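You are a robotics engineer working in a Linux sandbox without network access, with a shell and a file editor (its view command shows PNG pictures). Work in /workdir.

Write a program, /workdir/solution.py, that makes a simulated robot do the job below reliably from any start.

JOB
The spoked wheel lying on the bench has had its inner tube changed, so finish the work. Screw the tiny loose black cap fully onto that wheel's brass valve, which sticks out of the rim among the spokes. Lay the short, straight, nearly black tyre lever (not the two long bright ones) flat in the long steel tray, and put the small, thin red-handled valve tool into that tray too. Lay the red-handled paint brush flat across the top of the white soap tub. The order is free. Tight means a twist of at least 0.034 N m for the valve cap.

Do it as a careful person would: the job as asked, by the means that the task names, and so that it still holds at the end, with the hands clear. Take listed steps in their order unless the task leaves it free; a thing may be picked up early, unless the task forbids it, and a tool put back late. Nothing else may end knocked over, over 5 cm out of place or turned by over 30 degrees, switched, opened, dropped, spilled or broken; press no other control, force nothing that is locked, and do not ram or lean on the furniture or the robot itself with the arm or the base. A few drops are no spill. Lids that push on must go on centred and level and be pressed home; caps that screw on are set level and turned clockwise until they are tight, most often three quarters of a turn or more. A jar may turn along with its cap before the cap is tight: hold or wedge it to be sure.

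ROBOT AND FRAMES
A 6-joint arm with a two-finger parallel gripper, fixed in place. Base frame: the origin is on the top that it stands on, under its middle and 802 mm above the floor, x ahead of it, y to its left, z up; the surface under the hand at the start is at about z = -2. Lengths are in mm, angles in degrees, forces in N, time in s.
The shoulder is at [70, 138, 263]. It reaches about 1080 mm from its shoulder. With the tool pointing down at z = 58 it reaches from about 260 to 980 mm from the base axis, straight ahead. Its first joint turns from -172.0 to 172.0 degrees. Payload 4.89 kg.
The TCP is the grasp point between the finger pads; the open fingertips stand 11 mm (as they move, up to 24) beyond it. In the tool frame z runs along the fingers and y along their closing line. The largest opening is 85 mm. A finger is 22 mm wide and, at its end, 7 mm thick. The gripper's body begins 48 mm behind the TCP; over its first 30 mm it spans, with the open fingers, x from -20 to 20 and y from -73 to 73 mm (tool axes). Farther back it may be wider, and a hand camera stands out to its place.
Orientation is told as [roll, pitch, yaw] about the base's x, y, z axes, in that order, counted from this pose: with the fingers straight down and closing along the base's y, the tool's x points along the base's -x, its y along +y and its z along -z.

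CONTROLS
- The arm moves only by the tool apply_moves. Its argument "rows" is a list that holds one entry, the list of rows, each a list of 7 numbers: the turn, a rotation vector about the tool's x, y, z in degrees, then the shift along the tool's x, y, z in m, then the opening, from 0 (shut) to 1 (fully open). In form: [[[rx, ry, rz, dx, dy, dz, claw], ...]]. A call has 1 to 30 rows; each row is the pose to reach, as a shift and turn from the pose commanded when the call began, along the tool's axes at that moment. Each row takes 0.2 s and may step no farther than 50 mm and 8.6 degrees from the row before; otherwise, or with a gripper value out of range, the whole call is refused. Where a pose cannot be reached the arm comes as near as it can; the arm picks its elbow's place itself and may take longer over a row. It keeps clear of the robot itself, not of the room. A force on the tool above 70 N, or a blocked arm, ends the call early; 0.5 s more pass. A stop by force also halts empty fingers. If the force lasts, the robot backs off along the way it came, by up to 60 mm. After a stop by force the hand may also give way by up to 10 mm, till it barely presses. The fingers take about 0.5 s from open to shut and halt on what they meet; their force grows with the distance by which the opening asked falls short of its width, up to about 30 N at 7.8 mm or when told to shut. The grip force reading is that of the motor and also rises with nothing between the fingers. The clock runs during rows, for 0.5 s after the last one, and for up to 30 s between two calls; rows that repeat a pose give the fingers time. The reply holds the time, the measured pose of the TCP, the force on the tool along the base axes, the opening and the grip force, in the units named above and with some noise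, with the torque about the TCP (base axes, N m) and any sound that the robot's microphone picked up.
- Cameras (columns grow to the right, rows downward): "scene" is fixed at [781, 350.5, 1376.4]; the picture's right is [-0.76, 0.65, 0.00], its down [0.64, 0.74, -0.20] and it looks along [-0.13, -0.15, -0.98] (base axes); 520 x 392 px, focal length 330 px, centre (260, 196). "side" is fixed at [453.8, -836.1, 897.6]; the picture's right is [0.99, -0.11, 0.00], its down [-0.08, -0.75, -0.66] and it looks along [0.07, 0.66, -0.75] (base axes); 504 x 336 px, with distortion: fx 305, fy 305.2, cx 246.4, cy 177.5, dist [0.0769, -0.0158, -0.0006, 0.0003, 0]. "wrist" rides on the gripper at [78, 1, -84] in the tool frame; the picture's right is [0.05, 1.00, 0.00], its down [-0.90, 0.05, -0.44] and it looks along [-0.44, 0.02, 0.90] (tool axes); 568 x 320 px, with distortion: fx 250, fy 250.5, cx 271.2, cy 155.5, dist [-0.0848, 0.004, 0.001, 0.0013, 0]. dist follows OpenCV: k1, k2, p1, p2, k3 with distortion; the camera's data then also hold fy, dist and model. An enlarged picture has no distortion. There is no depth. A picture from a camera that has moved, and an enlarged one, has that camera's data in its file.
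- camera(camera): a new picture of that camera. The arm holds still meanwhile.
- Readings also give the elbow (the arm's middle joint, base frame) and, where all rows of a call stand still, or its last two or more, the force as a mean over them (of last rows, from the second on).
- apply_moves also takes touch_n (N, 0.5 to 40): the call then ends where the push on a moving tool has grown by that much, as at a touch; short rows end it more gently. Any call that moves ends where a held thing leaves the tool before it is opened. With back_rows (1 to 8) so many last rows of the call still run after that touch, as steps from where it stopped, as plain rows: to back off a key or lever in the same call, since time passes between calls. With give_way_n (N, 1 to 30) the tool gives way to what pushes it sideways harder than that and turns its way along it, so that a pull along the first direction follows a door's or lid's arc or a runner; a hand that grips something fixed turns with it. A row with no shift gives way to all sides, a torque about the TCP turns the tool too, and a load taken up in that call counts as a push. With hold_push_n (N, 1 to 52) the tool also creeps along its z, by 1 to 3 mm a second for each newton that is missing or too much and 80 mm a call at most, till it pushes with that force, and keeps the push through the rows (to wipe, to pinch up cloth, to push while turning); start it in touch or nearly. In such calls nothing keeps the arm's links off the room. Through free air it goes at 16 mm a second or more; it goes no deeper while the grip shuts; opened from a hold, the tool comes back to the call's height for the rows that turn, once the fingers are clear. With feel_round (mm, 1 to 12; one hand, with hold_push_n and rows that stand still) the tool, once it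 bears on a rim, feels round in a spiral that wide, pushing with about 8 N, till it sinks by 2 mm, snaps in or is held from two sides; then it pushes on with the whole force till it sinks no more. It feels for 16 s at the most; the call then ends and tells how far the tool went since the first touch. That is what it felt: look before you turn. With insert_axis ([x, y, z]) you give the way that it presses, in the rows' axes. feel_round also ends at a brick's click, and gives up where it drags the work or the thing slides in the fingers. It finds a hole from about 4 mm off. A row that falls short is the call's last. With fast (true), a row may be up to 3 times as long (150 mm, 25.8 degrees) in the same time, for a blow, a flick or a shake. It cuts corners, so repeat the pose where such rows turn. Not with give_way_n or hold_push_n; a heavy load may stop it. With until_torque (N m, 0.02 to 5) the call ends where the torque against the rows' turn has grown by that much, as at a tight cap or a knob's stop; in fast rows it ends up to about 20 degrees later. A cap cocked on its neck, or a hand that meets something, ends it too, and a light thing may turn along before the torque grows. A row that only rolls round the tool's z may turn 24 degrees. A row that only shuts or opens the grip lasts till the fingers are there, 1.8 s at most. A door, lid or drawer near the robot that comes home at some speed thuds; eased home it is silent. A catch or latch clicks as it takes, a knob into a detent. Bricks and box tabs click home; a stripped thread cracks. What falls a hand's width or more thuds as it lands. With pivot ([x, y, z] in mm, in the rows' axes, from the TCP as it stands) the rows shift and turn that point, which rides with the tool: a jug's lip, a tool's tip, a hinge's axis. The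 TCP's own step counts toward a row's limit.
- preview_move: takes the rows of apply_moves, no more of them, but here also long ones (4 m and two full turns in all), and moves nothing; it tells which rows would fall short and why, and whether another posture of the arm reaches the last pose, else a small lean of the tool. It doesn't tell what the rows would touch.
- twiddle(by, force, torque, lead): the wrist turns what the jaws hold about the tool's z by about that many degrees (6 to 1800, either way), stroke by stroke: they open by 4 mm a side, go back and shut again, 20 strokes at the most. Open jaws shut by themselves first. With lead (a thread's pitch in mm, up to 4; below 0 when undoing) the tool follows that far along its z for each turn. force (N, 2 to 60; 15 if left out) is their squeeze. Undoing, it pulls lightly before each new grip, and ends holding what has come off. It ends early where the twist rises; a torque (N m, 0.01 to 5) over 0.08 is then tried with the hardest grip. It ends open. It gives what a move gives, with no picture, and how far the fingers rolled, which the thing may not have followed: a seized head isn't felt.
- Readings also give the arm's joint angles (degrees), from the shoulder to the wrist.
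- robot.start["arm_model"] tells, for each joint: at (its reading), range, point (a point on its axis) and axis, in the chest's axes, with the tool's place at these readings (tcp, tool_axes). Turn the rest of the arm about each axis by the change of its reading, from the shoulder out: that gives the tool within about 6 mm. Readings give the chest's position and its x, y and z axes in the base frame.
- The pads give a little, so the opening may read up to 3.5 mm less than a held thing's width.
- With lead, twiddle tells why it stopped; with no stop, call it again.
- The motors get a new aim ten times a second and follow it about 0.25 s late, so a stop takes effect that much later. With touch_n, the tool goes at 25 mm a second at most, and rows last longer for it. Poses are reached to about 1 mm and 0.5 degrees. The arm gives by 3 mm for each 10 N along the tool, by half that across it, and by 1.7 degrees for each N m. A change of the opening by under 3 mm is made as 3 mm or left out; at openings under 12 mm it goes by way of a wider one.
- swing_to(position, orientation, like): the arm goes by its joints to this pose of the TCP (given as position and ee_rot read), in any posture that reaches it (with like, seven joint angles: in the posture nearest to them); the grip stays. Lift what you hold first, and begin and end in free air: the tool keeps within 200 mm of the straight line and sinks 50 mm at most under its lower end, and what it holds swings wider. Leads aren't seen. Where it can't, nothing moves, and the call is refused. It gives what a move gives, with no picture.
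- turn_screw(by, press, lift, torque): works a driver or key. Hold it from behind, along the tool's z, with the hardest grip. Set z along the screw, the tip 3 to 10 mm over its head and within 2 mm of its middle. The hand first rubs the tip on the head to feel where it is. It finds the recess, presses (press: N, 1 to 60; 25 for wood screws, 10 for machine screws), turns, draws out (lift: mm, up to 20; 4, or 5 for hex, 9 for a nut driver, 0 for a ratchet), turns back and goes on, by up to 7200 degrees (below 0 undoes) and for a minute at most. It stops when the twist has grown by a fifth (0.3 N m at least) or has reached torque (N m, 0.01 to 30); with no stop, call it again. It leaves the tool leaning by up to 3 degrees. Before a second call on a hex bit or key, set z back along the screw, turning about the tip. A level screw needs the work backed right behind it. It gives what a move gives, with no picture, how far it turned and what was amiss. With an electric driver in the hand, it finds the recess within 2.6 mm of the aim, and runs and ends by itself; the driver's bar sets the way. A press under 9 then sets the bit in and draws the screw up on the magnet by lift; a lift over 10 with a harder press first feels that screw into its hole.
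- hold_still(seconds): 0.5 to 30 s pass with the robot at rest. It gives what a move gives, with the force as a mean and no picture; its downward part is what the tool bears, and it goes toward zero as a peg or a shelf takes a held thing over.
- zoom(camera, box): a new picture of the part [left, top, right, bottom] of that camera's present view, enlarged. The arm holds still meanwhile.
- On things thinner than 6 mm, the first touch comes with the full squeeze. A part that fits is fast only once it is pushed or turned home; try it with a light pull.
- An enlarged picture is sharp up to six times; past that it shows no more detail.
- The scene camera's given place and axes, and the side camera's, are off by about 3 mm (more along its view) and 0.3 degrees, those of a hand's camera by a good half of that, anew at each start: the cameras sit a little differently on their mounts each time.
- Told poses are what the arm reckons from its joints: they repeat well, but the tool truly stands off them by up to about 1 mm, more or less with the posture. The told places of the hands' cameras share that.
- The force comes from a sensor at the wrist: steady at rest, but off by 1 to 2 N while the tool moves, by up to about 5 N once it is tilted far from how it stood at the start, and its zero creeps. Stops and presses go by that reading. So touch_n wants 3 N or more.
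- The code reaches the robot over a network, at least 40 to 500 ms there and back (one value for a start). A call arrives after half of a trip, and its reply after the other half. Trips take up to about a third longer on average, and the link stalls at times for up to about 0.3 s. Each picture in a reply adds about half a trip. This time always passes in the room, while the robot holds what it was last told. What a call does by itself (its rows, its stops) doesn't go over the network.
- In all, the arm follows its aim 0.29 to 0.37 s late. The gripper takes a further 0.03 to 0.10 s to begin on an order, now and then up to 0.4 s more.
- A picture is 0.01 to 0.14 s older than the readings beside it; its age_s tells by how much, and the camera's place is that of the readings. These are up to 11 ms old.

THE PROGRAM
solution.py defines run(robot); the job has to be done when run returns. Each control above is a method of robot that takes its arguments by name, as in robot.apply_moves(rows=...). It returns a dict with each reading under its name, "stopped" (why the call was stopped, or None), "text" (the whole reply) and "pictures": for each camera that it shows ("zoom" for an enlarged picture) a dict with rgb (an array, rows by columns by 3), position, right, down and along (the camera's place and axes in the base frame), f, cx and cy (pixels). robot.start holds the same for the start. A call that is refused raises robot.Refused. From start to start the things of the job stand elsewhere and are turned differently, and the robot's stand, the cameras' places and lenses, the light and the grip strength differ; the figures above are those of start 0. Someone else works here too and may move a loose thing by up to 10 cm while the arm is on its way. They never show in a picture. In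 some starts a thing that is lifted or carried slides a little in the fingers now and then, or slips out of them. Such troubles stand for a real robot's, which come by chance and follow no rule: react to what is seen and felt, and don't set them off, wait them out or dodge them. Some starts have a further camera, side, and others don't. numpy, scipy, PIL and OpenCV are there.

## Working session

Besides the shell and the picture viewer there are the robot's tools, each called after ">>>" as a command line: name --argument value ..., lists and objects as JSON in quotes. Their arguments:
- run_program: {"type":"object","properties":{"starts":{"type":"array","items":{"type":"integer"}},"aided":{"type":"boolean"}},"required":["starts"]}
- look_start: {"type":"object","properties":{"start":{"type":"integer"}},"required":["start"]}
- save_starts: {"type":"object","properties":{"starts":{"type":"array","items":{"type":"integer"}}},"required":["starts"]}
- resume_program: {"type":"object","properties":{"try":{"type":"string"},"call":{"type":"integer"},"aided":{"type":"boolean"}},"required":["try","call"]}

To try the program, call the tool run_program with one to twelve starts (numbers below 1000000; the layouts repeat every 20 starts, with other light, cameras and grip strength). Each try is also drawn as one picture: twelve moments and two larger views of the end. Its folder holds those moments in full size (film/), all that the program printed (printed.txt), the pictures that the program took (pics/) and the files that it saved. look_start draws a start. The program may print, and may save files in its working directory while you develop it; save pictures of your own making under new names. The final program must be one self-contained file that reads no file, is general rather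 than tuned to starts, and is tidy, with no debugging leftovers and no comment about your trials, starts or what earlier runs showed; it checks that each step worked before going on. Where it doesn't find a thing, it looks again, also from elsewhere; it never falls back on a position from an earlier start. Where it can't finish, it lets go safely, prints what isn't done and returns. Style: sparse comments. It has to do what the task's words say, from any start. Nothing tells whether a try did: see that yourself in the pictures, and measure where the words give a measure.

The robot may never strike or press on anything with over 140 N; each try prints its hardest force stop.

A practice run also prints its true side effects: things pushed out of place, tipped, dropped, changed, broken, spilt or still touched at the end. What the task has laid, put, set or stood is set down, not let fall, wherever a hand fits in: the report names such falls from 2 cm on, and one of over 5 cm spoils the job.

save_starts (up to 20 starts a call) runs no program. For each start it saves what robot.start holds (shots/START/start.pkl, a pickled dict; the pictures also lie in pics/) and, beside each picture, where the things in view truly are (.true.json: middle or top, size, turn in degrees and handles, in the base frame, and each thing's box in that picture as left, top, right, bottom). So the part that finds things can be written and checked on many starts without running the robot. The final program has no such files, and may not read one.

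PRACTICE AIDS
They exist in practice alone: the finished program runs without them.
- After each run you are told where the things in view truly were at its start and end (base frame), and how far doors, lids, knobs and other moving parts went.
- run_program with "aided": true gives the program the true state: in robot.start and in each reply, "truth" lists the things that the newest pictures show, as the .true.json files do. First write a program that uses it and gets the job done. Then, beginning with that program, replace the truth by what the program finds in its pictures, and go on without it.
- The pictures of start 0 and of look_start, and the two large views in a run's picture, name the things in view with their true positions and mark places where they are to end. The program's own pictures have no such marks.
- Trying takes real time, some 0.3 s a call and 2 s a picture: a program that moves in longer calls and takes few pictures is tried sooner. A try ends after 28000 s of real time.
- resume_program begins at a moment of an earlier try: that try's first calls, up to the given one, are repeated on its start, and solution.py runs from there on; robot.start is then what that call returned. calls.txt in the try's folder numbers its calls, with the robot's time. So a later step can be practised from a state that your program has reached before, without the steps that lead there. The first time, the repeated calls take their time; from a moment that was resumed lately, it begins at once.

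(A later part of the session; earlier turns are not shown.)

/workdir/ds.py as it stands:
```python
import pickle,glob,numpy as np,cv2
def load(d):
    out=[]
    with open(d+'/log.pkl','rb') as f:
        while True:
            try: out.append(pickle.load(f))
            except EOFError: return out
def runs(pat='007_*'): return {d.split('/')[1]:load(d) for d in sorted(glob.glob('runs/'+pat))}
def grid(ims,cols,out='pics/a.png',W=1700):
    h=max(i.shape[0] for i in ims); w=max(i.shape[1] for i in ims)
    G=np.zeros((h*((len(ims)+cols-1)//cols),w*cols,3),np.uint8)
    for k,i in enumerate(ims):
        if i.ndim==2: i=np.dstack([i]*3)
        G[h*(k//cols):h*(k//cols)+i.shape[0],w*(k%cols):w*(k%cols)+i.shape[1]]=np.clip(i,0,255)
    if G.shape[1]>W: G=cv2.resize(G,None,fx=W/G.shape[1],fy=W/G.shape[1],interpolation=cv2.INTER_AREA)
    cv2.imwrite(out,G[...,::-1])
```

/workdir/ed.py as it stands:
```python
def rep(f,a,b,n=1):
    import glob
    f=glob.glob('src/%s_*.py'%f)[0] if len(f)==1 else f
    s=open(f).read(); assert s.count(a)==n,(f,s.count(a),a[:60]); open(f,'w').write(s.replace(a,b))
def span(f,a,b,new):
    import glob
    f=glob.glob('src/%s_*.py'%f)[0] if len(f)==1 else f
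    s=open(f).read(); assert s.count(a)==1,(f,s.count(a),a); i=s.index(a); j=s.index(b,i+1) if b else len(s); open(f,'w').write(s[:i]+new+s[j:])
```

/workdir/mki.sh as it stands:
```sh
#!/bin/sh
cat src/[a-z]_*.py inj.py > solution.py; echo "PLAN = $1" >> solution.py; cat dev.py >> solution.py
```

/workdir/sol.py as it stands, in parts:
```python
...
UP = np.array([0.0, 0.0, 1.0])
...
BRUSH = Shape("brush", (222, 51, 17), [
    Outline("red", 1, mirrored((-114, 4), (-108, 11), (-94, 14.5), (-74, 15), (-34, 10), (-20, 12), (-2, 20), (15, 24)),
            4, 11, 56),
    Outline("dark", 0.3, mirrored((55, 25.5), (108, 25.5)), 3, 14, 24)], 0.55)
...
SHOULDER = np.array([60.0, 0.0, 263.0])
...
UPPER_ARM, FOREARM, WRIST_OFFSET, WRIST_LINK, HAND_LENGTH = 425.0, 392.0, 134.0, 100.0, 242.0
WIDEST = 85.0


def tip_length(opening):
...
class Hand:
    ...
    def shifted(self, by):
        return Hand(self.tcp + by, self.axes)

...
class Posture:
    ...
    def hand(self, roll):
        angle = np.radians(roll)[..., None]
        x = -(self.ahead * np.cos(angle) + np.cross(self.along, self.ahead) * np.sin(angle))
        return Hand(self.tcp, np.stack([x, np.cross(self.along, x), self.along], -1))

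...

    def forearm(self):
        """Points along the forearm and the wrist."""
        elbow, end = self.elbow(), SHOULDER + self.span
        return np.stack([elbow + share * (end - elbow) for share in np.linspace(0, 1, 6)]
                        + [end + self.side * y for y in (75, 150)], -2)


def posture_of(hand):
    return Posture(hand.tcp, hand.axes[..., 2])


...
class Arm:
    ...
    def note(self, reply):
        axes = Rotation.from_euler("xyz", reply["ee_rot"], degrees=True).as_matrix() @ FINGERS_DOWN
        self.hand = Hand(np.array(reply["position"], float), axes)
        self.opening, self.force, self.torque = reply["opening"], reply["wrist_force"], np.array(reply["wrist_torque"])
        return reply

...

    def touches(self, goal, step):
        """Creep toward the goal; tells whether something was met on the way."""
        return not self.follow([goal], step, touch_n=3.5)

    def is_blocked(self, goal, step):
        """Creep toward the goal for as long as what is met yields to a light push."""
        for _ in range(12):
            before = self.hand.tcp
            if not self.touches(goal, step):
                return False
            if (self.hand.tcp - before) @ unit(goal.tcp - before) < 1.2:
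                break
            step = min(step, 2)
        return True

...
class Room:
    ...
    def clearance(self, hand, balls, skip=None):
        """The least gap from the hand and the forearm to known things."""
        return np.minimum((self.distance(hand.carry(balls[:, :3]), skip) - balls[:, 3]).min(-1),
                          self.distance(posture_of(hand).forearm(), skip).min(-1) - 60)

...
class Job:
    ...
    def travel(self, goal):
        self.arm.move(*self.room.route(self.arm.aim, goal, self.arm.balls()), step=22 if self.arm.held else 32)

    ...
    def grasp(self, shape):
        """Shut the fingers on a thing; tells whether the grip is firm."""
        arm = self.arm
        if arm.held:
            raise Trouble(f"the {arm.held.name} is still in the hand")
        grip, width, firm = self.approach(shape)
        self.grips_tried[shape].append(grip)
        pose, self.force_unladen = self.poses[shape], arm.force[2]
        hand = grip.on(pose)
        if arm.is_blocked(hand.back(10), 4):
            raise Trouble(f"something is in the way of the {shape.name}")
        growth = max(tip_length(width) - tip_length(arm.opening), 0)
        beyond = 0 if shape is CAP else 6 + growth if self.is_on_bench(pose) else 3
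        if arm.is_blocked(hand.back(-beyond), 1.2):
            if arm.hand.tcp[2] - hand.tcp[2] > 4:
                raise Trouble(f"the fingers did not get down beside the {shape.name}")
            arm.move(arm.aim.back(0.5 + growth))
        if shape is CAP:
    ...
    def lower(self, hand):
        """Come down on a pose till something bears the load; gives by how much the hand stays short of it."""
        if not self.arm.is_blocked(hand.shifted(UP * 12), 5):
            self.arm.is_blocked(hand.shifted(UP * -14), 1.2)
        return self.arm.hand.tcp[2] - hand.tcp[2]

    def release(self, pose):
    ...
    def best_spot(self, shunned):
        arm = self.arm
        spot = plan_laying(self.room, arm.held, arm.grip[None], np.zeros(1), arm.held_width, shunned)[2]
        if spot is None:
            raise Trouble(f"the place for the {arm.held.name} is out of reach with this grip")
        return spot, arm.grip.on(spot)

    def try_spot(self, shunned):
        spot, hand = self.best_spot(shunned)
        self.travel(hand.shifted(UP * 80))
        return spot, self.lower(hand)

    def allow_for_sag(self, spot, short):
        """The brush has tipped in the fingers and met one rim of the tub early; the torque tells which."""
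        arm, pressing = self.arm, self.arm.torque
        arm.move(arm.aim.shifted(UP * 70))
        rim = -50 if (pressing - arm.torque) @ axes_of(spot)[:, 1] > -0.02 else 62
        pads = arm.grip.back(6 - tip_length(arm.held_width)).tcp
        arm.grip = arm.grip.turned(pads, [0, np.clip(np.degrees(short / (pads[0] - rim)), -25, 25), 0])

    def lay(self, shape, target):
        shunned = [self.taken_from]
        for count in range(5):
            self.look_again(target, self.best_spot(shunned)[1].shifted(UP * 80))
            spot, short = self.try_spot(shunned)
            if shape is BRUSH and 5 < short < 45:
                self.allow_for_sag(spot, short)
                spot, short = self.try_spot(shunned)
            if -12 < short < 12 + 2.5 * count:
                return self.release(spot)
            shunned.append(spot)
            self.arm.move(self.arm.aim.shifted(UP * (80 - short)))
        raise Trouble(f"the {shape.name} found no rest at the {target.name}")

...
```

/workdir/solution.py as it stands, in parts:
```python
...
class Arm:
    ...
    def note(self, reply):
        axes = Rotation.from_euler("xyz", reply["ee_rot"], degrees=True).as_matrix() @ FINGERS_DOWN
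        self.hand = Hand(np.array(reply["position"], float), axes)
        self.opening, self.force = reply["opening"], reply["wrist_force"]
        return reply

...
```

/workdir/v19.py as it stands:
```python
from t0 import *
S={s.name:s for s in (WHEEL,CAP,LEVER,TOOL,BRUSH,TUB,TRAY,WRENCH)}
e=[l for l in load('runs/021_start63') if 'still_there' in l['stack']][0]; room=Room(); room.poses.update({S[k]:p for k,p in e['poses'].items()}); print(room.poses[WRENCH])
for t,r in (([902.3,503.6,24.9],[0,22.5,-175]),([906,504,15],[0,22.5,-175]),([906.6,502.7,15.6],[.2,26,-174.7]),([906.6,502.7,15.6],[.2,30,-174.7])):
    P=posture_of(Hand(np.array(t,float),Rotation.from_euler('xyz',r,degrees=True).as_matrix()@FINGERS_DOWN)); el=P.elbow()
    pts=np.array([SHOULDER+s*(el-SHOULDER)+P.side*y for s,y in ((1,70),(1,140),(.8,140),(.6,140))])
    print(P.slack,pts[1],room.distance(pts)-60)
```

```bash
cd /workdir && cat src/b_view.py src/c_shape.py; cat ed.py lg.sh; ls; ls tries 2>/dev/null | tail -20
```

```text
# ---------------------------------------------------------------- pictures

class View:
    """A picture with its camera, and maps of colour cues that bear up under a colour cast."""

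    def __init__(self, picture):
        self.rgb = np.asarray(picture["rgb"], np.float32)
        self.size = np.array(self.rgb.shape[1::-1])
        self.eye = np.array(picture["position"], float)
        self.axes = np.array([picture[k] for k in ("right", "down", "along")], float)
        self.focal = np.array([picture["f"], picture.get("fy", picture["f"])], float)
        self.centre = np.array([picture["cx"], picture["cy"]], float)
        self.dist = picture.get("dist")
        self.hidden = np.zeros(self.rgb.shape[:2], np.uint8)
        self.cues = {}

    def pixels(self, points):
        local = (points - self.eye) @ self.axes.T
        depth = np.maximum(local[..., 2], 1.0)
        x, y = np.clip(local[..., 0] / depth, -9, 9), np.clip(local[..., 1] / depth, -9, 9)
        if self.dist is not None:
            k1, k2, p1, p2, k3 = self.dist
            r2 = np.minimum(x * x + y * y, 2.5)
            gain = 1 + r2 * (k1 + r2 * (k2 + r2 * k3))
            x, y = (x * gain + 2 * p1 * x * y + p2 * (r2 + 2 * x * x),
                    y * gain + 2 * p2 * x * y + p1 * (r2 + 2 * y * y))
        return np.stack([x, y], -1) * self.focal + self.centre

    def grain(self, point):
        """The size of a pixel at that point."""
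        return norm(point - self.eye) / self.focal[0]

    def cue(self, name):
        if not self.cues:
            r, g, b = np.moveaxis(np.log(cv2.GaussianBlur(self.rgb, (0, 0), 0.7) + 8), -1, 0)
            light = (r + 2 * g + b) / 4
            warmth = r - b
            wood = (warmth < 1.3) & (r - g > 0.2 * warmth) & (r - g < 0.85 * warmth) & (light > 3.7) & (self.hidden == 0)
            wood = wood & (abs(warmth - np.percentile(warmth[wood], 80)) < 0.14) if wood.sum() > 99 else light > 0
            rg, gb, light = (c - np.median(c[wood]) for c in (r - g, g - b, light))
            grey = np.clip(-rg - gb, -0.1, 0.45) / 0.25
            self.cues = {"light": light / 0.6, "dark": -light / 0.5, "white": np.minimum(r, b + 0.2) / 0.8,
                         "red": np.clip(rg - 0.5 * gb - 0.15, 0, 0.7) / 0.45,
                         "yellow": np.clip(gb, -0.2, 1.0) / 0.4,
                         "green": np.clip(-rg - 0.45, 0, 0.5) / 0.3,
                         "unred": 1 - np.clip(rg - 0.5 * gb - 0.15, 0, 0.7) / 0.45,
                         "grey": grey, "wood": 1 - np.maximum(grey, (rg + gb) / 0.7), "dull": grey - light / 0.6,
                         "black": np.clip(np.minimum(1.3 * grey, (0.6 - light) / 0.3), 0, 1.2)}
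            for cue in self.cues.values():
                cue[self.hidden > 0] = np.nan
        return self.cues[name]

    def read(self, name, points):
        """A cue at points of the room; NaN where they are out of sight."""
        at = self.pixels(np.asarray(points, float)).astype(np.float32)
        flat = at.reshape(-1, at.shape[-2] if at.ndim > 1 else 1, 2)
        return cv2.remap(self.cue(name), flat, None, cv2.INTER_LINEAR, borderValue=np.nan).reshape(at.shape[:-1])

    def hide(self, corners):
        outline = cv2.convexHull(np.round(self.pixels(corners)).astype(np.int32))
        cv2.fillConvexPoly(self.hidden, outline, 1)
        self.cues = {}


def stitch(whole, tiles, times):
    """One sharp picture out of enlarged parts of a fixed camera's view."""
    height, width = whole["rgb"].shape[:2]
    sharp = {k: whole[k] for k in ("position", "right", "down", "along")}
    sharp.update({k: whole[k] * times for k in ("f", "cx", "cy")})
    sharp["rgb"] = cv2.resize(np.asarray(whole["rgb"], np.uint8), (width * times, height * times))
    blurred = sharp["rgb"].copy()
    for tile in tiles:
        scale, rgb = sharp["f"] / tile["f"], np.asarray(tile["rgb"], np.float32)
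        onto = np.array([[scale, 0, sharp["cx"] - scale * tile["cx"]], [0, scale, sharp["cy"] - scale * tile["cy"]]])
        same_part = cv2.warpAffine(blurred, onto, rgb.shape[1::-1], flags=cv2.WARP_INVERSE_MAP, borderMode=cv2.BORDER_REPLICATE)
        gain = np.median((same_part + 1.0) / (rgb + 1.0), (0, 1))
        cv2.warpAffine(np.clip(rgb * gain, 0, 255).astype(np.uint8), onto, blurred.shape[1::-1], sharp["rgb"],
                       borderMode=cv2.BORDER_TRANSPARENT)
    return View(sharp)


def level_grid(middle, cells, cell):
    steps = np.arange(-cells, cells + 1) * cell
    x, y = np.meshgrid(steps, steps, indexing="ij")
    return np.asarray(middle, float) + np.stack([x, y, 0 * x], -1)


# ---------------------------------------------------------------- shapes

class Outline:
    """The edge of an upright prism that shows one of the cues more strongly than what lies round it."""

    def __init__(self, cues, weight, corners, low, high, count, taper=0.0, two_sided=False):
        self.cues, self.weight, self.low, self.high, self.taper = cues.split(), weight, low, high, taper
        corners = np.array(corners, float)
        sides = np.roll(corners, -1, 0) - corners
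        run = np.r_[0, np.cumsum(norm(sides))]
        at = (np.arange(count) + 0.5) * run[-1] / count
        side = np.searchsorted(run, at) - 1
        way = np.pad(unit(sides)[side], ((0, 0), (0, 1)))
        self.points = np.pad(corners[side], ((0, 0), (0, 1))) + way * (at - run[side])[:, None]
        self.normals = np.cross(way, UP)
        aside = np.abs(((self.points[None] - self.points[:, None]) * way[:, None]).sum(-1))
        self.opposite = (aside + 20 * self.normals @ self.normals.T).argmin(1) if two_sided else np.arange(count)

    def contrast(self, view, poses, gap, unseen):
        """How well the picture bears out this outline at each of the poses."""
        axes = axes_of(poses).transpose(0, 2, 1)
        eye = np.einsum("kij,kj->ki", axes, view.eye - poses[:, :3])
        top = self.points + UP * self.high
        foot = self.points + UP * self.low - self.normals * self.taper
        wall = self.normals * (self.high - self.low) - UP * self.taper
        edge = np.where(((eye[:, None] - top) * wall).sum(-1, keepdims=True) > 0, foot, top)
        inner, outer = (poses[:, None, :3] + (edge + self.normals * d) @ axes for d in (-gap, gap))
        step = np.max([view.read(cue, inner) - view.read(cue, outer) for cue in self.cues], 0)
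        step = np.nan_to_num(np.tanh(1.5 * step), nan=unseen)
        return self.weight * np.minimum(step, step[:, self.opposite] + 0.15).mean(1)

    def maps(self, view, grid):
        """For twelve directions, how strongly the cues fall off that way at each cell."""
        plane = grid + UP * (0.3 * self.low + 0.7 * self.high)
        slopes = [np.nan_to_num(np.gradient(cv2.GaussianBlur(view.read(cue, plane), (5, 5), 0.8))) for cue in self.cues]
        return [np.tanh(-4 * np.min([x * along_x + y * along_y for along_x, along_y in slopes], 0))
                * (self.weight / len(self.points)) for x, y, _ in heading(np.arange(12) * 30.0).astype(np.float32)]


class Patch(Outline):
    """Points that have to show a cue; where they don't, the match loses."""

    def lack(self, view, points):
        return self.weight * np.nan_to_num(np.clip(2 * view.read(self.cues[0], points) - 1.2, -1, 0))

    def contrast(self, view, poses, gap, unseen):
        points = poses[:, None, :3] + (self.points + UP * self.high) @ axes_of(poses).transpose(0, 2, 1)
        return self.lack(view, points).mean(1)

    def maps(self, view, grid):
        return [self.lack(view, grid + UP * self.high) / len(self.points)] * 12


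class Moat(Patch):
    """A ring round the thing; where a cable or bar that shows the cue runs through it, the match loses."""

    def contrast(self, view, poses, gap, unseen):
        ring = np.nan_to_num(view.read(self.cues[0], poses[:, None, :3] + self.points + UP * self.high))
        excess = ring - np.percentile(ring, 30, axis=1, keepdims=True)
        return -self.weight * np.clip(np.minimum(excess, excess[:, self.opposite]).max(1) - 0.3, 0, 1)

    def maps(self, view, grid):
        return [np.zeros(grid.shape[:2], np.float32)] * 12


@dataclass(eq=False)
class Shape:
    name: str
    size: tuple
    outlines: list
    least_score: float
    period: int = 360

    def score(self, views, poses, gap=0.0, unseen=None):
        unseen = 0.8 * self.least_score if unseen is None else unseen
        poses, gap = np.atleast_2d(poses), max(gap, min(self.size[1] / 14, 1.2))
        total = sum(o.contrast(view, poses, max(gap, 2 * view.grain(poses[0, :3])), unseen)
                    for view in views for o in self.outlines)
        return total / len(views) / sum(o.weight for o in self.outlines if not isinstance(o, Patch))

    def seen_score(self, view, pose):
        """The score of the part that is in sight."""
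        least, most = (self.score([view], pose, unseen=value)[0] for value in (0, 1))
        return least / max(1 - (most - least), 0.55)

    def fit(self, views, pose, spread):
        """The best score and pose within about the spread (along, across, up, yaw, slope) of the given pose."""
        draw = np.random.default_rng(0)
        spread = np.array(spread, float) * [1, 1, 1, self.period > 0, 1]
        steps = draw.normal(size=(200, 5)) * spread
        cloud = pose + np.c_[steps[:, :3] @ axes_of(pose).T, steps[:, 3:]]
        for gap in spread[1] * 0.75 ** np.arange(6 + 2 * np.count_nonzero(spread)):
            best = cloud[np.argsort(-self.score(views, cloud, min(gap, self.size[1] / 2)))[:20]]
            steps, pose = best - pose, best.mean(0)
            cloud = pose + draw.normal(size=(100, 20)) @ steps / np.sqrt(20)
        return min(self.seen_score(view, pose) for view in views), pose

    def search(self, view, middle, radius, allowed=None, count=8):
        """Level poses at the middle's height that match the picture, with their scores, the best first."""
        cell = max(min(self.size[1] / 5, self.size[0] / 12, 6), view.grain(middle))
        extent = max(norm(o.points).max() for o in self.outlines)
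        cells, pad = int(radius / cell), int(extent / cell) + 2
        grid, side = level_grid(middle, cells + pad, cell), 2 * cells + 1
        edges = [o.maps(view, grid) for o in self.outlines]
        best, best_yaw = np.full((side, side), -np.inf, np.float32), np.zeros((side, side))
        for yaw in np.arange(0, max(self.period, 1), np.degrees(2.2 * cell / extent)):
            total, axes = np.zeros_like(best), turn(UP * yaw).T
            for o, maps in zip(self.outlines, edges):
                offsets = np.round(o.points @ axes / cell).astype(int) + pad
                for (i, j, _), k in zip(offsets, np.round((bearing(o.normals) + yaw) / 30).astype(int) % 12):
                    total += maps[k][i:i + side, j:j + side]
            best_yaw[total > best] = yaw
            np.maximum(best, total, out=best)
        if allowed:
            best *= allowed(grid[pad:-pad, pad:-pad])
        peaks = np.argwhere((best == ndimage.maximum_filter(best, max(7, pad))) & (best > 0))
        peaks = sorted(map(tuple, peaks), key=lambda at: -best[at])[:count]
        spread = [cell + self.size[0] / 25, cell, 0, np.degrees(1.5 * cell / extent), 0]
        found = [self.fit([view], pose_at(grid[i + pad, j + pad], best_yaw[i, j]), spread) for i, j in peaks]
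        return sorted(found, key=lambda match: -match[0])

    def corners(self, pose, margin=0.0):
        length, width, height = self.size
        return to_base(pose, list(itertools.product((-length / 2 - margin, length / 2 + margin),
                                                    (-width / 2 - margin, width / 2 + margin),
                                                    (-margin, height + margin))))

    def balls(self, margin=0.0):
        """Rows of x, y, z and radius that fill the thing, with a margin to its sides."""
        length, width, height = self.size
        radius = min(width, height) / 2
        ahead, aside = length / 2 - radius + margin, width / 2 - radius + margin
        return np.array([(u, v, radius, radius) for u in np.linspace(-ahead, ahead, 7) for v in (-aside, aside)])

    def distance(self, pose, points):
        length, width, height = self.size
        return box_distance(to_thing(pose, points), (-length / 2, -width / 2, 0), (length / 2, width / 2, height))


def circle(radius, x=0.0, y=0.0):
    return heading(np.arange(0, 360, 7.5))[:, :2] * radius + (x, y)


def mirrored(*half_widths, y=0.0):
    return [(u, y - w) for u, w in half_widths] + [(u, y + w) for u, w in half_widths[::-1]]


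def rounded(x, y, corner):
    return mirrored((-x, y - corner), (0.3 * corner - x, y - 0.3 * corner), (corner - x, y),
                    (x - corner, y), (x - 0.3 * corner, y - 0.3 * corner), (x, y - corner))


WHEEL = Shape("wheel", (566, 566, 105), [
    Outline("dark grey", 1.5, circle(283), 70, 70, 48),
    Outline("light", 2, circle(216), 102, 102, 48),
    Outline("light", 1, circle(78), 121, 121, 24)], 0.3, period=0)
VALVE = Shape("valve", (8, 8, 0), [
    Outline("light yellow", 1.2, circle(4), 0, 0, 24),
    Outline("dark", 0.6, circle(2.2), 0, 0, 18),
    Outline("light grey", 1.2, circle(1.1), -0.7, -0.7, 12, two_sided=True),
    Patch("yellow", 1, circle(3.2), 0, 0, 12)], 0.58, period=0)
CAP = Shape("valve cap", (12.5, 12.5, 15), [
    Outline("dull", 1.2, circle(5.8), 0, 12, 24, taper=-0.3, two_sided=True),
    Outline("grey", 0.8, circle(4.8), 15, 15, 16, two_sided=True),
    Patch("wood", 0.8, circle(17), 0, 4, 20),
    Moat("dull", 1.5, circle(14), 0, 7, 24, two_sided=True),
    Patch("grey", 0.6, circle(2), 0, 15, 6)], 0.55, period=0)
CAP_ON_VALVE = Shape("valve cap", (12.5, 12.5, 15), [
    Outline("dark grey", 1.2, circle(6.2), 0, 12, 24)], 0.45, period=0)
LEVER = Shape("tyre lever", (250, 16, 9), [
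    Outline("dark grey", 1, mirrored((-125, 4), (-110, 9), (-60, 6), (60, 6), (110, 8), (125, 3)), 2, 7, 96,
            two_sided=True),
    Patch("black", 1.5, mirrored((-120, 1), (120, 1)), 0, 7, 48)], 0.45, period=180)
TOOL = Shape("valve tool", (92, 14, 12), [
    Outline("red", 1, mirrored((-46, 6.5), (10, 6.5)), 4, 8, 40, two_sided=True),
    Outline("light grey", 0.25, mirrored((10, 1.6), (46, 1.4)), 6, 6, 16),
    Patch("unred", 2, mirrored((-58, 12), (22, 12)), 0, 6, 32)], 0.3)
BRUSH = Shape("brush", (222, 51, 17), [
    Outline("red", 1, mirrored((-114, 4), (-108, 11), (-94, 14.5), (-74, 15), (-34, 10), (-20, 12), (-2, 20), (15, 24)),
            4, 11, 56),
    Outline("dark", 0.3, mirrored((55, 25.5), (108, 25.5)), 3, 14, 24)], 0.55)
TUB = Shape("soap tub", (102, 102, 35), [
    Outline("white", 1, rounded(51, 51, 11), 0, 35, 56, taper=6),
    Patch("light", 1, rounded(30, 30, 5), 0, 28, 16)], 0.45, period=90)
TRAY = Shape("tray", (432, 136, 50), [
    Outline("grey light", 1, rounded(216, 68, 14), 0, 49, 80, taper=7.5),
    Outline("dark", 0.8, rounded(208.5, 59.6, 10), 48, 48, 80),
    Outline("red", 0.3, circle(16.5, 160, -30), 4, 21, 12),
    Outline("yellow", 0.2, circle(11, 89.5, 27.5), 4, 15, 10),
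    Outline("yellow", 0.2, mirrored((2, 9.5), (35, 9.5), y=-37), 8, 18, 10),
    Outline("dark wood", 0.1, circle(23, 20, 24.5), 4, 9, 12),
    Patch("grey", 0.6, rounded(205, 57, 10), 0, 48, 40)], 0.35)
WRENCH = Shape("impact wrench", (136, 64, 233), [
    Outline("green", 1, mirrored((-69, 22), (-60, 31), (20, 31), (30, 24)), 195, 210, 32),
    Outline("grey dark", 0.4, mirrored((34, 26), (66, 16)), 200, 204, 12),
    Outline("dark", 0.4, mirrored((78, 11), (133, 11)), 200, 204, 16)], 0.4)


def rep(f,a,b,n=1):
    import glob
    f=glob.glob('src/%s_*.py'%f)[0] if len(f)==1 else f
    s=open(f).read(); assert s.count(a)==n,(f,s.count(a),a[:60]); open(f,'w').write(s.replace(a,b))
def span(f,a,b,new):
    import glob
    f=glob.glob('src/%s_*.py'%f)[0] if len(f)==1 else f
    s=open(f).read(); assert s.count(a)==1,(f,s.count(a),a); i=s.index(a); j=s.index(b,i+1) if b else len(s); open(f,'w').write(s[:i]+new+s[j:])
#!/bin/sh
grep -v " pic \|candidates\|approach\|draw_from\|^>> locate\|settle" runs/$1/log.txt | awk '/^!!/{if(p)next;p=1;print;next}{p=0;print}' | sed "s/{'touch_n': 3.5}/T/; s/apply_m//; s/ t: .*since the first touch//; s/|chest.*//; s/  */ /g" | cut -c1-170
capl.sh
caps.py
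dev.py
ds.py
e1.py
ed.py
final_v1.py
inj.py
inj2.py
lg.sh
lib.py
mk.sh
mki.sh
mont.py
o0.txt
o1.txt
ortho.py
p1.py
p2.py
pics
runs
s1.py
sh.sh
shots
sol.py
sol_old.py
solution.py
src
start0
t0.py
tr.py
tr.sh
v1.py
v10.py
v11.py
v12.py
v13.py
v14.py
v15.py
v16.py
v17.py
v18.py
v19.py
v2.py
v3.py
v4.py
v5.py
v6.py
v7.py
v8.py
v9.py
```

```bash
cd /workdir && sed -i 's/((1,70),(1,140),(.8,140),(.6,140))/((1,70),(1,140),(1,180),(1,200),(.9,140),(.8,140),(.6,140))/' v19.py && cat t0.py | head -30 && python v19.py && grep -n -i "wrench" runs/021_start63/*.txt | cut -c1-400 | head
```

```text
from ds import *
import os
os.system('cat src/[a-z]_*.py > sol%d.tmp; mv sol%d.tmp sol.py'%(os.getpid(),os.getpid()))
from sol import *
np.set_printoptions(precision=1, suppress=True, linewidth=200)
def get(L,tag): return [l[1] for l in L if l[0]==tag]
def scene(L): return stitch(get(L,'scene')[0],get(L,'tile'),3)
NAMES={'wheel':'rear wheel','valve cap':'valve cap','tyre lever':'worn tyre lever','valve tool':'red valve tool','brush':'soap brush','soap tub':'tyre soap tub','tray':'long steel tray','impact wrench':'cordless impact wrench','valve':'valve pin'}
def draw(view,sh,pose,W=340,H=260,txt='',zoom=None):
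    c=view.pixels(sh.corners(pose,6)); lo,hi=c.min(0),c.max(0); m=(lo+hi)/2; k=zoom or min(W/(hi-lo)[0],H/(hi-lo)[1],12)*.8
    A=np.array([[k,0,W/2-k*m[0]],[0,k,H/2-k*m[1]]]); im=cv2.warpAffine((255*(view.rgb/255)**.8).astype(np.uint8),A,(W,H))
    for o in sh.outlines:
        if isinstance(o,Patch): continue
        for q in view.pixels(to_base(pose,o.points+UP*o.high)): cv2.circle(im,tuple(np.round(A@[*q,1]).astype(int).tolist()),1,(0,255,255),-1)
    cv2.putText(im,txt,(3,14),0,.5,(0,255,0),1); return im
def tpose(T,sh):
    t=T[NAMES[sh.name]]; return pose_at(np.array(t['centre'])-UP*sh.size[2]/2,t.get('yaw',0))
def rscene(L,k=0):
    S=[l['pic'] for l in L if l['cam']=='scene'][10*k:10*k+10]; return stitch(S[0],S[1:],3)
def rview(l):
    a=Arm.__new__(Arm); a.hand=Hand(*l['hand']); a.opening=l['opening']; a.held={s.name:s for s in HOLDS}.get(l['held']); a.grip=l['grip'] and Hand(*l['grip']); a.lens_error=l['err']
    a.call=lambda *x,**k:{'pictures':{'wrist':l['pic']}}
    return a.look()
[381.8 355.1  -8.9  65.5   0. ]
13.651353566814805 [382.5 303.9 325.3] [57.1 32.  30.5 32.3 28.4 38.2 87.2]
9.615366078300212 [384.6 304.2 310.5] [45.6 17.8 15.6 17.4 15.2 27.4 81.2]
18.49570248402074 [381.8 304.7 324.5] [55.8 31.1 29.7 31.7 27.6 37.7 87.1]
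27.338860024773453 [378.8 306.  333.1] [61.7 39.2 38.6 40.8 35.3 44.3 91.3]
runs/021_start63/log.txt:6:  candidates (impact wrench, .) -> ((0.54, [384.3 356.8  -5.   65.5   0. ]), (0.32, [-325.3 -217.6   -5.    22.4    0. ]))
```

```bash
cd /workdir && (python p1.py 0 > o0.txt & python p1.py 1 > o1.txt; wait; cat o0.txt o1.txt | sort -n > p1_before.txt)
python - <<'E'
from ed import *
rep('d','''    def forearm(self):
        """Points along the forearm and the wrist."""
        elbow, end = self.elbow(), SHOULDER + self.span
        return np.stack([elbow + share * (end - elbow) for share in np.linspace(0, 1, 6)]
                        + [end + self.side * y for y in (75, 150)], -2)
''','''    def links(self):
        """Points along the thick end of the upper arm, the forearm and the wrist."""
        elbow, end = self.elbow(), SHOULDER + self.span
        return np.stack([elbow + share * (SHOULDER - elbow) + self.side * 140 - UP * 24 for share in (0, 0.15)]
                        + [elbow + share * (end - elbow) for share in np.linspace(0, 1, 6)]
                        + [end + self.side * y for y in (75, 150)], -2)
''')
rep('e','posture_of(hand).forearm()','posture_of(hand).links()')
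rep('e','from the hand and the forearm to','from the hand and the arm to')
rep('d','''        self.opening, self.force, self.torque = reply["opening"], reply["wrist_force"], np.array(reply["wrist_torque"])''','''        self.opening, self.force = reply["opening"], reply["wrist_force"]''')
rep('d','''    def touches(self, goal, step):''','''    def touches(self, goal, step, push=LIGHT_PUSH):''')
rep('d','touch_n=3.5','touch_n=push')
rep('d','''    def is_blocked(self, goal, step):
        """Creep toward the goal for as long as what is met yields to a light push."""''','''    def is_blocked(self, goal, step, push=LIGHT_PUSH):
        """Creep toward the goal for as long as what is met yields to the push."""''')
rep('d','if not self.touches(goal, step):','if not self.touches(goal, step, push):')
rep('d','WIDEST = 85.0\n','WIDEST = 85.0\nLIGHT_PUSH, FIRM_PUSH = 3.5, 10.0\n')
span('f','    def try_spot(','    def lay(','')
rep('f','''            spot, short = self.try_spot(shunned)
            if shape is BRUSH and 5 < short < 45:
                self.allow_for_sag(spot, short)
                spot, short = self.try_spot(shunned)
''','''            spot, hand = self.best_spot(shunned)
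            self.travel(hand.shifted(UP * 80))
            short = self.lower(hand)
''')
rep('f','''        if not self.arm.is_blocked(hand.shifted(UP * 12), 5):
            self.arm.is_blocked(hand.shifted(UP * -14), 1.2)
        return self.arm.hand.tcp[2] - hand.tcp[2]
''','''        arm = self.arm
        if not arm.is_blocked(hand.shifted(UP * 12), 5):
            arm.is_blocked(hand.shifted(UP * -14), 1.2)
        if arm.held is BRUSH and 4 < arm.hand.tcp[2] - hand.tcp[2] < 40:
            # A brush that sags in the fingers levels out under a firmer push.
            arm.is_blocked(hand.shifted(UP * 2), 1.2, FIRM_PUSH)
        return arm.hand.tcp[2] - hand.tcp[2]
''')
E
(python p1.py 0 > o0.txt & python p1.py 1 > o1.txt; wait; cat o0.txt o1.txt | sort -n > p1_after.txt); diff <(sed 's/ [0-9.]*s$//' p1_before.txt) <(sed 's/ [0-9.]*s$//' p1_after.txt); (python p2.py 0 > o0.txt & python p2.py 1 > o1.txt; wait; cat o0.txt o1.txt | sort -n | cut -c1-260)
```

```text
4c4
<  3 | ever u1 p7 r0 q-64 c9 s99 >[-62, 24, 10] y0 q-45 c2 s35 |  cap u-0 p-5 r-1 q114 c8 s99| LOOSE| tool u33 p-7 r7 q88 c8 s99 >[-90, 1, 10] y170 q-37 c5 s91 | rush u21 p-30 r0 q-161 c99 s31 > y-180 q14 c22 s99 
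---
>  3 | ever u1 p7 r0 q-64 c9 s99 >[-62, 24, 10] y0 q-45 c2 s35 |  cap u-0 p-5 r-1 q114 c8 s99| LOOSE| tool u33 p-7 r7 q88 c8 s99 >[-90, 1, 10] y170 q-37 c5 s91 | rush u21 p-30 r0 q-161 c22 s31 > y-180 q14 c22 s99 
 0 [-25   0  60] V z196 Lever z164 [-25 -50   0] V z244 Ltool z135 [-66.  -2.  10.] [ -50 -100   30] V z247 Lrush z164 | near 999  0.07s/route
 1 [-25 -25  60] V z195 Lever z158 [-50 -50   0] V z197 Ltool z129 [-98.  -2.  10.] [125 -50  30] V z242 Lrush z168 | near 999  0.07s/route
 2 [ 0 25 60] V z200 Lever z162 [-25 -25   0] V z162 Ltool z133 [-98.   1.  10.] [150 -75  30] V z254 Lrush z172 | near 999  0.08s/route
 3 [-75 -50  60] V z195 Lever z156 [  0 -50   0] V z241 Ltool z129 [-90.   1.  10.] [  50 -100   30] V z283 Lrush z160 | near 999  0.08s/route
 4 [-50  50  60] V z195 Lever z164 [25  0  0] V z159 Ltool z123 [100.  -8.   4.] [ 75 -75   0] V z243 Lrush z131 | near 999  0.14s/route
 5 [-75   0  60] V z200 Lever z158 [0 0 0] V z129 Ltool z129 [-66.  -2.  10.] [ 75 -75  30] V z243 Lrush z161 | near 999  0.09s/route
 6 [-25   0  60] V z194 Lever z157 [  0 -25   0] V z241 Ltool z128 [-82.  -2.  10.] [150 -75 100] V z240 Lrush z240 | near 999  0.08s/route
 7 [0 0 0] V z194 Lever z131 [-50   0  30] V z141 Ltool z141 [-98.  -2.  10.] [100 -50   0] V z245 Lrush z133 | near 70 battery pack crush 0.09s/route
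 8 [-25  50   0] V z194 Lever z126 [-50 -25   0] V z127 Ltool z127 [-66.  -2.  10.] [100  25   0] V z236 Lrush z148 | near 45 battery pack Lrush 0.09s/route
 9 [-25   0  30] V z253 Lever z142 [-25 -75   0] V z240 Ltool z132 [-66.  -2.  10.] [150 100 100] V z245 Lrush z245 | near 999  0.06s/route
10 [-25  50   0] V z254 Lever z135 [-50 -50  30] V z236 Ltool z145 [-66.  -2.  10.] [-75  50   0] V z247 Lrush z136 | near 999  0.08s/route
11 [ 0  0 60] V z204 Lever z164 [  0 -75  30] V z244 Ltool z144 [-98.  -2.  10.] [75 50  0] V z284 Lrush z138 | near 999  0.08s/route
12 [-100  -25   60] V z200 Lever z160 [ 25 -50   0] V z131 Ltool z132 [-66.  -2.  10.] [150 -50  30] V z245 Lrush z172 | near 89 battery pack crush 0.09s/route
13 [ 0 75 30] V z200 Lever z137 [-25 -25  60] V z166 Ltool z155 [100.  -8.   4.] [ -50 -100   30] V z295 Lrush z161 | near 999  0.09s/route
14 [ 0 25 30] V z202 Lever z146 [25  0  0] V z136 Ltool z136 [-82.  -2.  10.] [100  25  30] V z249 Lrush z156 | near 999  0.08s/route
15 [-25  75  60] V z197 Lever z162 [-100  -25    0] V z161 Ltool z128 [-66.  -2.  10.] [175 -50 150] V z278 Lrush z303 | near 999  0.09s/route
16 [ 0 25 60] V z202 Lever z162 [-25  25   0] V z132 Ltool z133 [-98.  -2.  10.] [  50 -125   30] V z246 Lrush z164 | near 133 battery charger vrush 0.08s/route
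17 [ 0  0 30] V z194 Lever z137 [  0 -50   0] V z127 Ltool z128 [-50.   1.  10.] [  25 -125    0] V z239 Lrush z148 | near 999  0.08s/route
18 [-25   0  60] V z197 Lever z161 [ 0  0 30] V z246 Ltool z142 [-66.  -2.  10.] [150 -75  30] V z244 Lrush z238 | near 999  0.07s/route
19 [-75   0  30] V z200 Lever z140 [  0 -50   0] V z201 Ltool z131 [-66.  -2.  10.] [   0 -100    0] V z243 Lrush z131 | near 81 battery pack crush 0.08s/route
```

```bash
cd /workdir && cat inj.py && ./mki.sh "[(BRUSH,TUB,None,0)]" && ls runs | grep 021
```

```text
# ---- fault injection (development only)
def run(robot):
    job = Job(robot); rng = np.random.default_rng(int(robot.start['pictures']['scene']['rgb'].sum()) % 1000)
    def drop(shape, target, share, jitter):
        job.locate(target); job.take(shape); arm = job.arm
        a, b = arm.aim, job.best_spot([])[1].shifted(UP * 80)
        h = a.between(b, share).shifted(np.r_[rng.uniform(-1, 1, 2) * jitter, 0] @ axes_of(job.poses[target]).T + UP * 30)
        h = Hand(h.tcp, turn(UP * rng.uniform(-25, 25)) @ h.axes)
        with suppress(OutOfReach): job.travel(h)
        arm.let_go(10); arm.set_opening(0)
        job.poses[shape] = pose_at((*arm.hand.tcp[:2], job.room.bench)); print('dropped', shape.name, arm.hand.tcp)
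    job.attempt(job.get_bearings)
    for shape, target, share, jitter in PLAN:
        if share is not None and not job.attempt(drop, shape, target, share, np.array(jitter)): continue
        print(shape.name, share, job.attempt(job.put_away, shape, target))
021_start115
021_start63
021_start73
```

>>> run_program --starts '[115,73,63]' --aided true

```text
start 115: the program ran to its end; ended at 227 s after 113 calls; force stops 0; side effects: none; picture: runs/023_start115/film.png
truly, at the start (base frame, mm): worn tyre lever middle [607.0, -53.0, 106.0], turned 43.0 degrees; steel tray top [1000.0, 49.0, -5.0], turned -137.0 degrees; rear wheel middle [460.0, -188.0, 66.0], turned 43.0 degrees; red valve tool middle [705.0, -73.0, -3.0], turned 61.0 degrees; long steel tray middle [1000.0, 49.0, 16.0], turned -137.0 degrees; soap brush middle [752.0, 194.0, 0.0], turned 64.0 degrees; tyre soap tub middle [242.0, 341.0, 9.0], turned 171.0 degrees; cordless impact wrench middle [374.0, 375.0, 135.0], turned 79.0 degrees; impact socket middle [392.0, 473.0, 194.0], turned to -0.0 degrees (shut 0.0, open 360.0); third length of the rear tyre bead middle [424.0, 42.0, 90.0], turned to -0.0 degrees (shut 0.0, open 85.0); second length of the rear tyre bead middle [515.0, 38.0, 90.0], turned to -0.0 degrees (shut 0.0, open 85.0); battery pack middle [372.0, 365.0, 18.0], turned 79.0 degrees; fourth length of the rear tyre bead middle [339.0, 11.0, 90.0], turned to -0.0 degrees (shut 0.0, open 85.0); first length of the rear tyre bead middle [597.0, 0.0, 90.0], turned to -0.0 degrees (shut 0.0, open 85.0); battery pack middle [618.0, 527.0, 64.0], turned 43.0 degrees
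truly, at the end (base frame, mm): worn tyre lever middle [607.0, -53.0, 106.0], turned 43.0 degrees; steel tray top [1000.0, 49.0, -5.0], turned -137.0 degrees; rear wheel middle [460.0, -188.0, 66.0], turned 43.0 degrees; red valve tool middle [705.0, -73.0, -3.0], turned 61.0 degrees; long steel tray middle [1000.0, 49.0, 16.0], turned -137.0 degrees; soap brush middle [243.0, 344.0, 34.0], turned -113.0 degrees; tyre soap tub middle [242.0, 341.0, 9.0], turned 171.0 degrees; cordless impact wrench middle [374.0, 375.0, 135.0], turned 79.0 degrees; impact wrench direction switch middle [376.0, 368.0, 159.0], slid to 0.0 (shut 0.0, open 8.0); impact wrench trigger middle [378.0, 398.0, 147.0], slid to -0.0 (shut 0.0, open 7.0); impact socket middle [392.0, 473.0, 194.0], turned to -0.0 degrees (shut 0.0, open 360.0); battery pack middle [372.0, 365.0, 18.0], turned 79.0 degrees; fourth length of the rear tyre bead middle [339.0, 11.0, 90.0], turned to -0.0 degrees (shut 0.0, open 85.0); third length of the rear tyre bead middle [424.0, 42.0, 90.0], turned to -0.0 degrees (shut 0.0, open 85.0); fifth length of the rear tyre bead middle [272.0, -50.0, 90.0], turned to -0.0 degrees (shut 0.0, open 85.0); battery pack middle [618.0, 527.0, 64.0], turned 43.0 degrees
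truly, parts that move: impact socket turns from 0 (shut) to 360 (open) degrees: -0 at the start, -0 to -0 on the way, -0 at the end; third length of the rear tyre bead turns from 0 (shut) to 85 (open) degrees: -0 at the start, -0 to -0 on the way, -0 at the end; second length of the rear tyre bead turns from 0 (shut) to 85 (open) degrees: -0 at the start, -0 to -0 on the way, -0 at the end; fourth length of the rear tyre bead turns from 0 (shut) to 85 (open) degrees: -0 at the start, -0 to -0 on the way, -0 at the end; first length of the rear tyre bead turns from 0 (shut) to 85 (open) degrees: -0 at the start, -0 to -0 on the way, -0 at the end; ninth length of the rear tyre bead turns from 0 (shut) to 85 (open) degrees: -0 at the start, -0 to -0 on the way, -0 at the end; eighth length of the rear tyre bead turns from 0 (shut) to 85 (open) degrees: -0 at the start, -0 to -0 on the way, -0 at the end; tenth length of the rear tyre bead turns from 0 (shut) to 85 (open) degrees: -0 at the start, -0 to -0 on the way, -0 at the end
Trouble: the brush slipped out of the fingers.
Trouble: the brush slipped out of the fingers.
brush None True

start 73: the program ran to its end; ended at 135 s after 66 calls; force stops 0; side effects: none; picture: runs/023_start73/film.png
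truly, at the start (base frame, mm): worn tyre lever middle [627.0, -39.0, 110.0], turned 39.0 degrees; steel tray top [1042.0, 58.0, -1.0], turned -151.0 degrees; rear wheel middle [470.0, -165.0, 70.0], turned 39.0 degrees; red valve tool middle [821.0, -228.0, 1.0], turned -115.0 degrees; long steel tray middle [1042.0, 58.0, 20.0], turned -151.0 degrees; soap brush middle [769.0, 240.0, 4.0], turned -117.0 degrees; tyre soap tub middle [400.0, 292.0, 13.0], turned -54.0 degrees; cordless impact wrench middle [528.0, 355.0, 139.0], turned 75.0 degrees; impact socket middle [555.0, 452.0, 198.0], turned to -0.0 degrees (shut 0.0, open 360.0); battery pack middle [526.0, 345.0, 22.0], turned 75.0 degrees; third length of the rear tyre bead middle [449.0, 66.0, 93.0], turned to -0.0 degrees (shut 0.0, open 85.0); second length of the rear tyre bead middle [540.0, 57.0, 93.0], turned to -0.0 degrees (shut 0.0, open 85.0); fourth length of the rear tyre bead middle [362.0, 41.0, 93.0], turned to -0.0 degrees (shut 0.0, open 85.0); first length of the rear tyre bead middle [619.0, 13.0, 93.0], turned to -0.0 degrees (shut 0.0, open 85.0); battery pack middle [674.0, 538.0, 68.0], turned 39.0 degrees; battery charger middle [690.0, 519.0, 18.0], turned 39.0 degrees
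truly, at the end (base frame, mm): worn tyre lever middle [627.0, -39.0, 110.0], turned 39.0 degrees; steel tray top [1042.0, 58.0, -1.0], turned -151.0 degrees; rear wheel middle [470.0, -165.0, 70.0], turned 39.0 degrees; red valve tool middle [821.0, -228.0, 1.0], turned -115.0 degrees; long steel tray middle [1042.0, 58.0, 20.0], turned -151.0 degrees; soap brush middle [403.0, 285.0, 38.0], turned 125.0 degrees; tyre soap tub middle [400.0, 292.0, 13.0], turned -54.0 degrees; third length of the rear tyre bead middle [449.0, 66.0, 93.0], turned to -0.0 degrees (shut 0.0, open 85.0); fourth length of the rear tyre bead middle [362.0, 41.0, 93.0], turned to -0.0 degrees (shut 0.0, open 85.0); cordless impact wrench middle [528.0, 355.0, 139.0], turned 75.0 degrees; second length of the rear tyre bead middle [540.0, 57.0, 93.0], turned to -0.0 degrees (shut 0.0, open 85.0); fifth length of the rear tyre bead middle [292.0, -16.0, 93.0], turned to -0.0 degrees (shut 0.0, open 85.0); battery pack middle [526.0, 345.0, 22.0], turned 75.0 degrees; impact socket middle [555.0, 452.0, 198.0], turned to -0.0 degrees (shut 0.0, open 360.0); first length of the rear tyre bead middle [619.0, 13.0, 93.0], turned to -0.0 degrees (shut 0.0, open 85.0); sixth length of the rear tyre bead middle [248.0, -96.0, 93.0], turned to -0.0 degrees (shut 0.0, open 85.0)
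truly, parts that move: impact socket turns from 0 (shut) to 360 (open) degrees: -0 at the start, -0 to -0 on the way, -0 at the end; third length of the rear tyre bead turns from 0 (shut) to 85 (open) degrees: -0 at the start, -0 to -0 on the way, -0 at the end; second length of the rear tyre bead turns from 0 (shut) to 85 (open) degrees: -0 at the start, -0 to -0 on the way, -0 at the end; fourth length of the rear tyre bead turns from 0 (shut) to 85 (open) degrees: -0 at the start, -0 to -0 on the way, -0 at the end; first length of the rear tyre bead turns from 0 (shut) to 85 (open) degrees: -0 at the start, -0 to -0 on the way, -0 at the end; ninth length of the rear tyre bead turns from 0 (shut) to 85 (open) degrees: -0 at the start, -0 to -0 on the way, -0 at the end; eighth length of the rear tyre bead turns from 0 (shut) to 85 (open) degrees: -0 at the start, -0 to -0 on the way, -0 at the end; tenth length of the rear tyre bead turns from 0 (shut) to 85 (open) degrees: -0 at the start, -0 to -0 on the way, -0 at the end
brush None True

start 63: the program ran to its end; ended at 168 s after 70 calls; force stops 0; side effects: none; picture: runs/023_start63/film.png
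truly, at the start (base frame, mm): worn tyre lever middle [605.0, -16.0, 104.0], turned 46.0 degrees; steel tray top [1019.0, 188.0, -5.0], turned 45.0 degrees; rear wheel middle [466.0, -160.0, 64.0], turned 46.0 degrees; red valve tool middle [785.0, -142.0, -3.0], turned 76.0 degrees; long steel tray middle [1019.0, 188.0, 16.0], turned 45.0 degrees; soap brush middle [938.0, 505.0, 0.0], turned -175.0 degrees; tyre soap tub middle [303.0, 198.0, 8.0], turned 170.0 degrees; sprocket nut middle [467.0, -199.0, 116.0], turned 46.0 degrees; sprocket nut middle [427.0, -161.0, 116.0], turned 46.0 degrees; ninth length of the rear tyre bead middle [342.0, -357.0, 87.0], turned to -0.0 degrees (shut 0.0, open 85.0); rear sprocket middle [466.0, -160.0, 109.0], turned 46.0 degrees; tenth length of the rear tyre bead middle [426.0, -389.0, 87.0], turned to -0.0 degrees (shut 0.0, open 85.0); sprocket nut middle [505.0, -159.0, 116.0], turned 46.0 degrees; sprocket nut middle [466.0, -121.0, 116.0], turned 46.0 degrees; eighth length of the rear tyre bead middle [276.0, -294.0, 87.0], turned to -0.0 degrees (shut 0.0, open 85.0); eleventh length of the rear tyre bead middle [517.0, -387.0, 87.0], turned to -0.0 degrees (shut 0.0, open 85.0)
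truly, at the end (base frame, mm): worn tyre lever middle [605.0, -16.0, 104.0], turned 46.0 degrees; steel tray top [1019.0, 188.0, -5.0], turned 45.0 degrees; rear wheel middle [466.0, -160.0, 64.0], turned 46.0 degrees; red valve tool middle [785.0, -142.0, -3.0], turned 76.0 degrees; long steel tray middle [1019.0, 188.0, 16.0], turned 45.0 degrees; soap brush middle [297.0, 199.0, 33.0], turned -10.0 degrees; tyre soap tub middle [303.0, 198.0, 8.0], turned 170.0 degrees; third length of the rear tyre bead middle [416.0, 67.0, 87.0], turned to -0.0 degrees (shut 0.0, open 85.0); fourth length of the rear tyre bead middle [333.0, 30.0, 87.0], turned to -0.0 degrees (shut 0.0, open 85.0); cordless impact wrench middle [383.0, 359.0, 135.0], turned 64.0 degrees; second length of the rear tyre bead middle [507.0, 69.0, 87.0], turned to -0.0 degrees (shut 0.0, open 85.0); battery pack middle [378.0, 350.0, 18.0], turned 64.0 degrees; fifth length of the rear tyre bead middle [270.0, -36.0, 87.0], turned to -0.0 degrees (shut 0.0, open 85.0); first length of the rear tyre bead middle [591.0, 36.0, 87.0], turned to -0.0 degrees (shut 0.0, open 85.0); impact socket middle [427.0, 449.0, 193.0], turned to -0.0 degrees (shut 0.0, open 360.0); sixth length of the rear tyre bead middle [237.0, -120.0, 87.0], turned to -0.0 degrees (shut 0.0, open 85.0)
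truly, parts that move: ninth length of the rear tyre bead turns from 0 (shut) to 85 (open) degrees: -0 at the start, -0 to -0 on the way, -0 at the end; tenth length of the rear tyre bead turns from 0 (shut) to 85 (open) degrees: -0 at the start, -0 to -0 on the way, -0 at the end; eighth length of the rear tyre bead turns from 0 (shut) to 85 (open) degrees: -0 at the start, -0 to -0 on the way, -0 at the end; eleventh length of the rear tyre bead turns from 0 (shut) to 85 (open) degrees: -0 at the start, -0 to -0 on the way, -0 at the end; seventh length of the rear tyre bead turns from 0 (shut) to 85 (open) degrees: -0 at the start, -0 to -0 on the way, -0 at the end; thirteenth length of the rear tyre bead turns from 0 (shut) to 85 (open) degrees: -0 at the start, -0 to -0 on the way, -0 at the end; twelfth length of the rear tyre bead turns from 0 (shut) to 85 (open) degrees: -0 at the start, -0 to -0 on the way, -0 at the end; fourteenth length of the rear tyre bead turns from 0 (shut) to 85 (open) degrees: -0 at the start, -0 to -0 on the way, -0 at the end
brush None True
```

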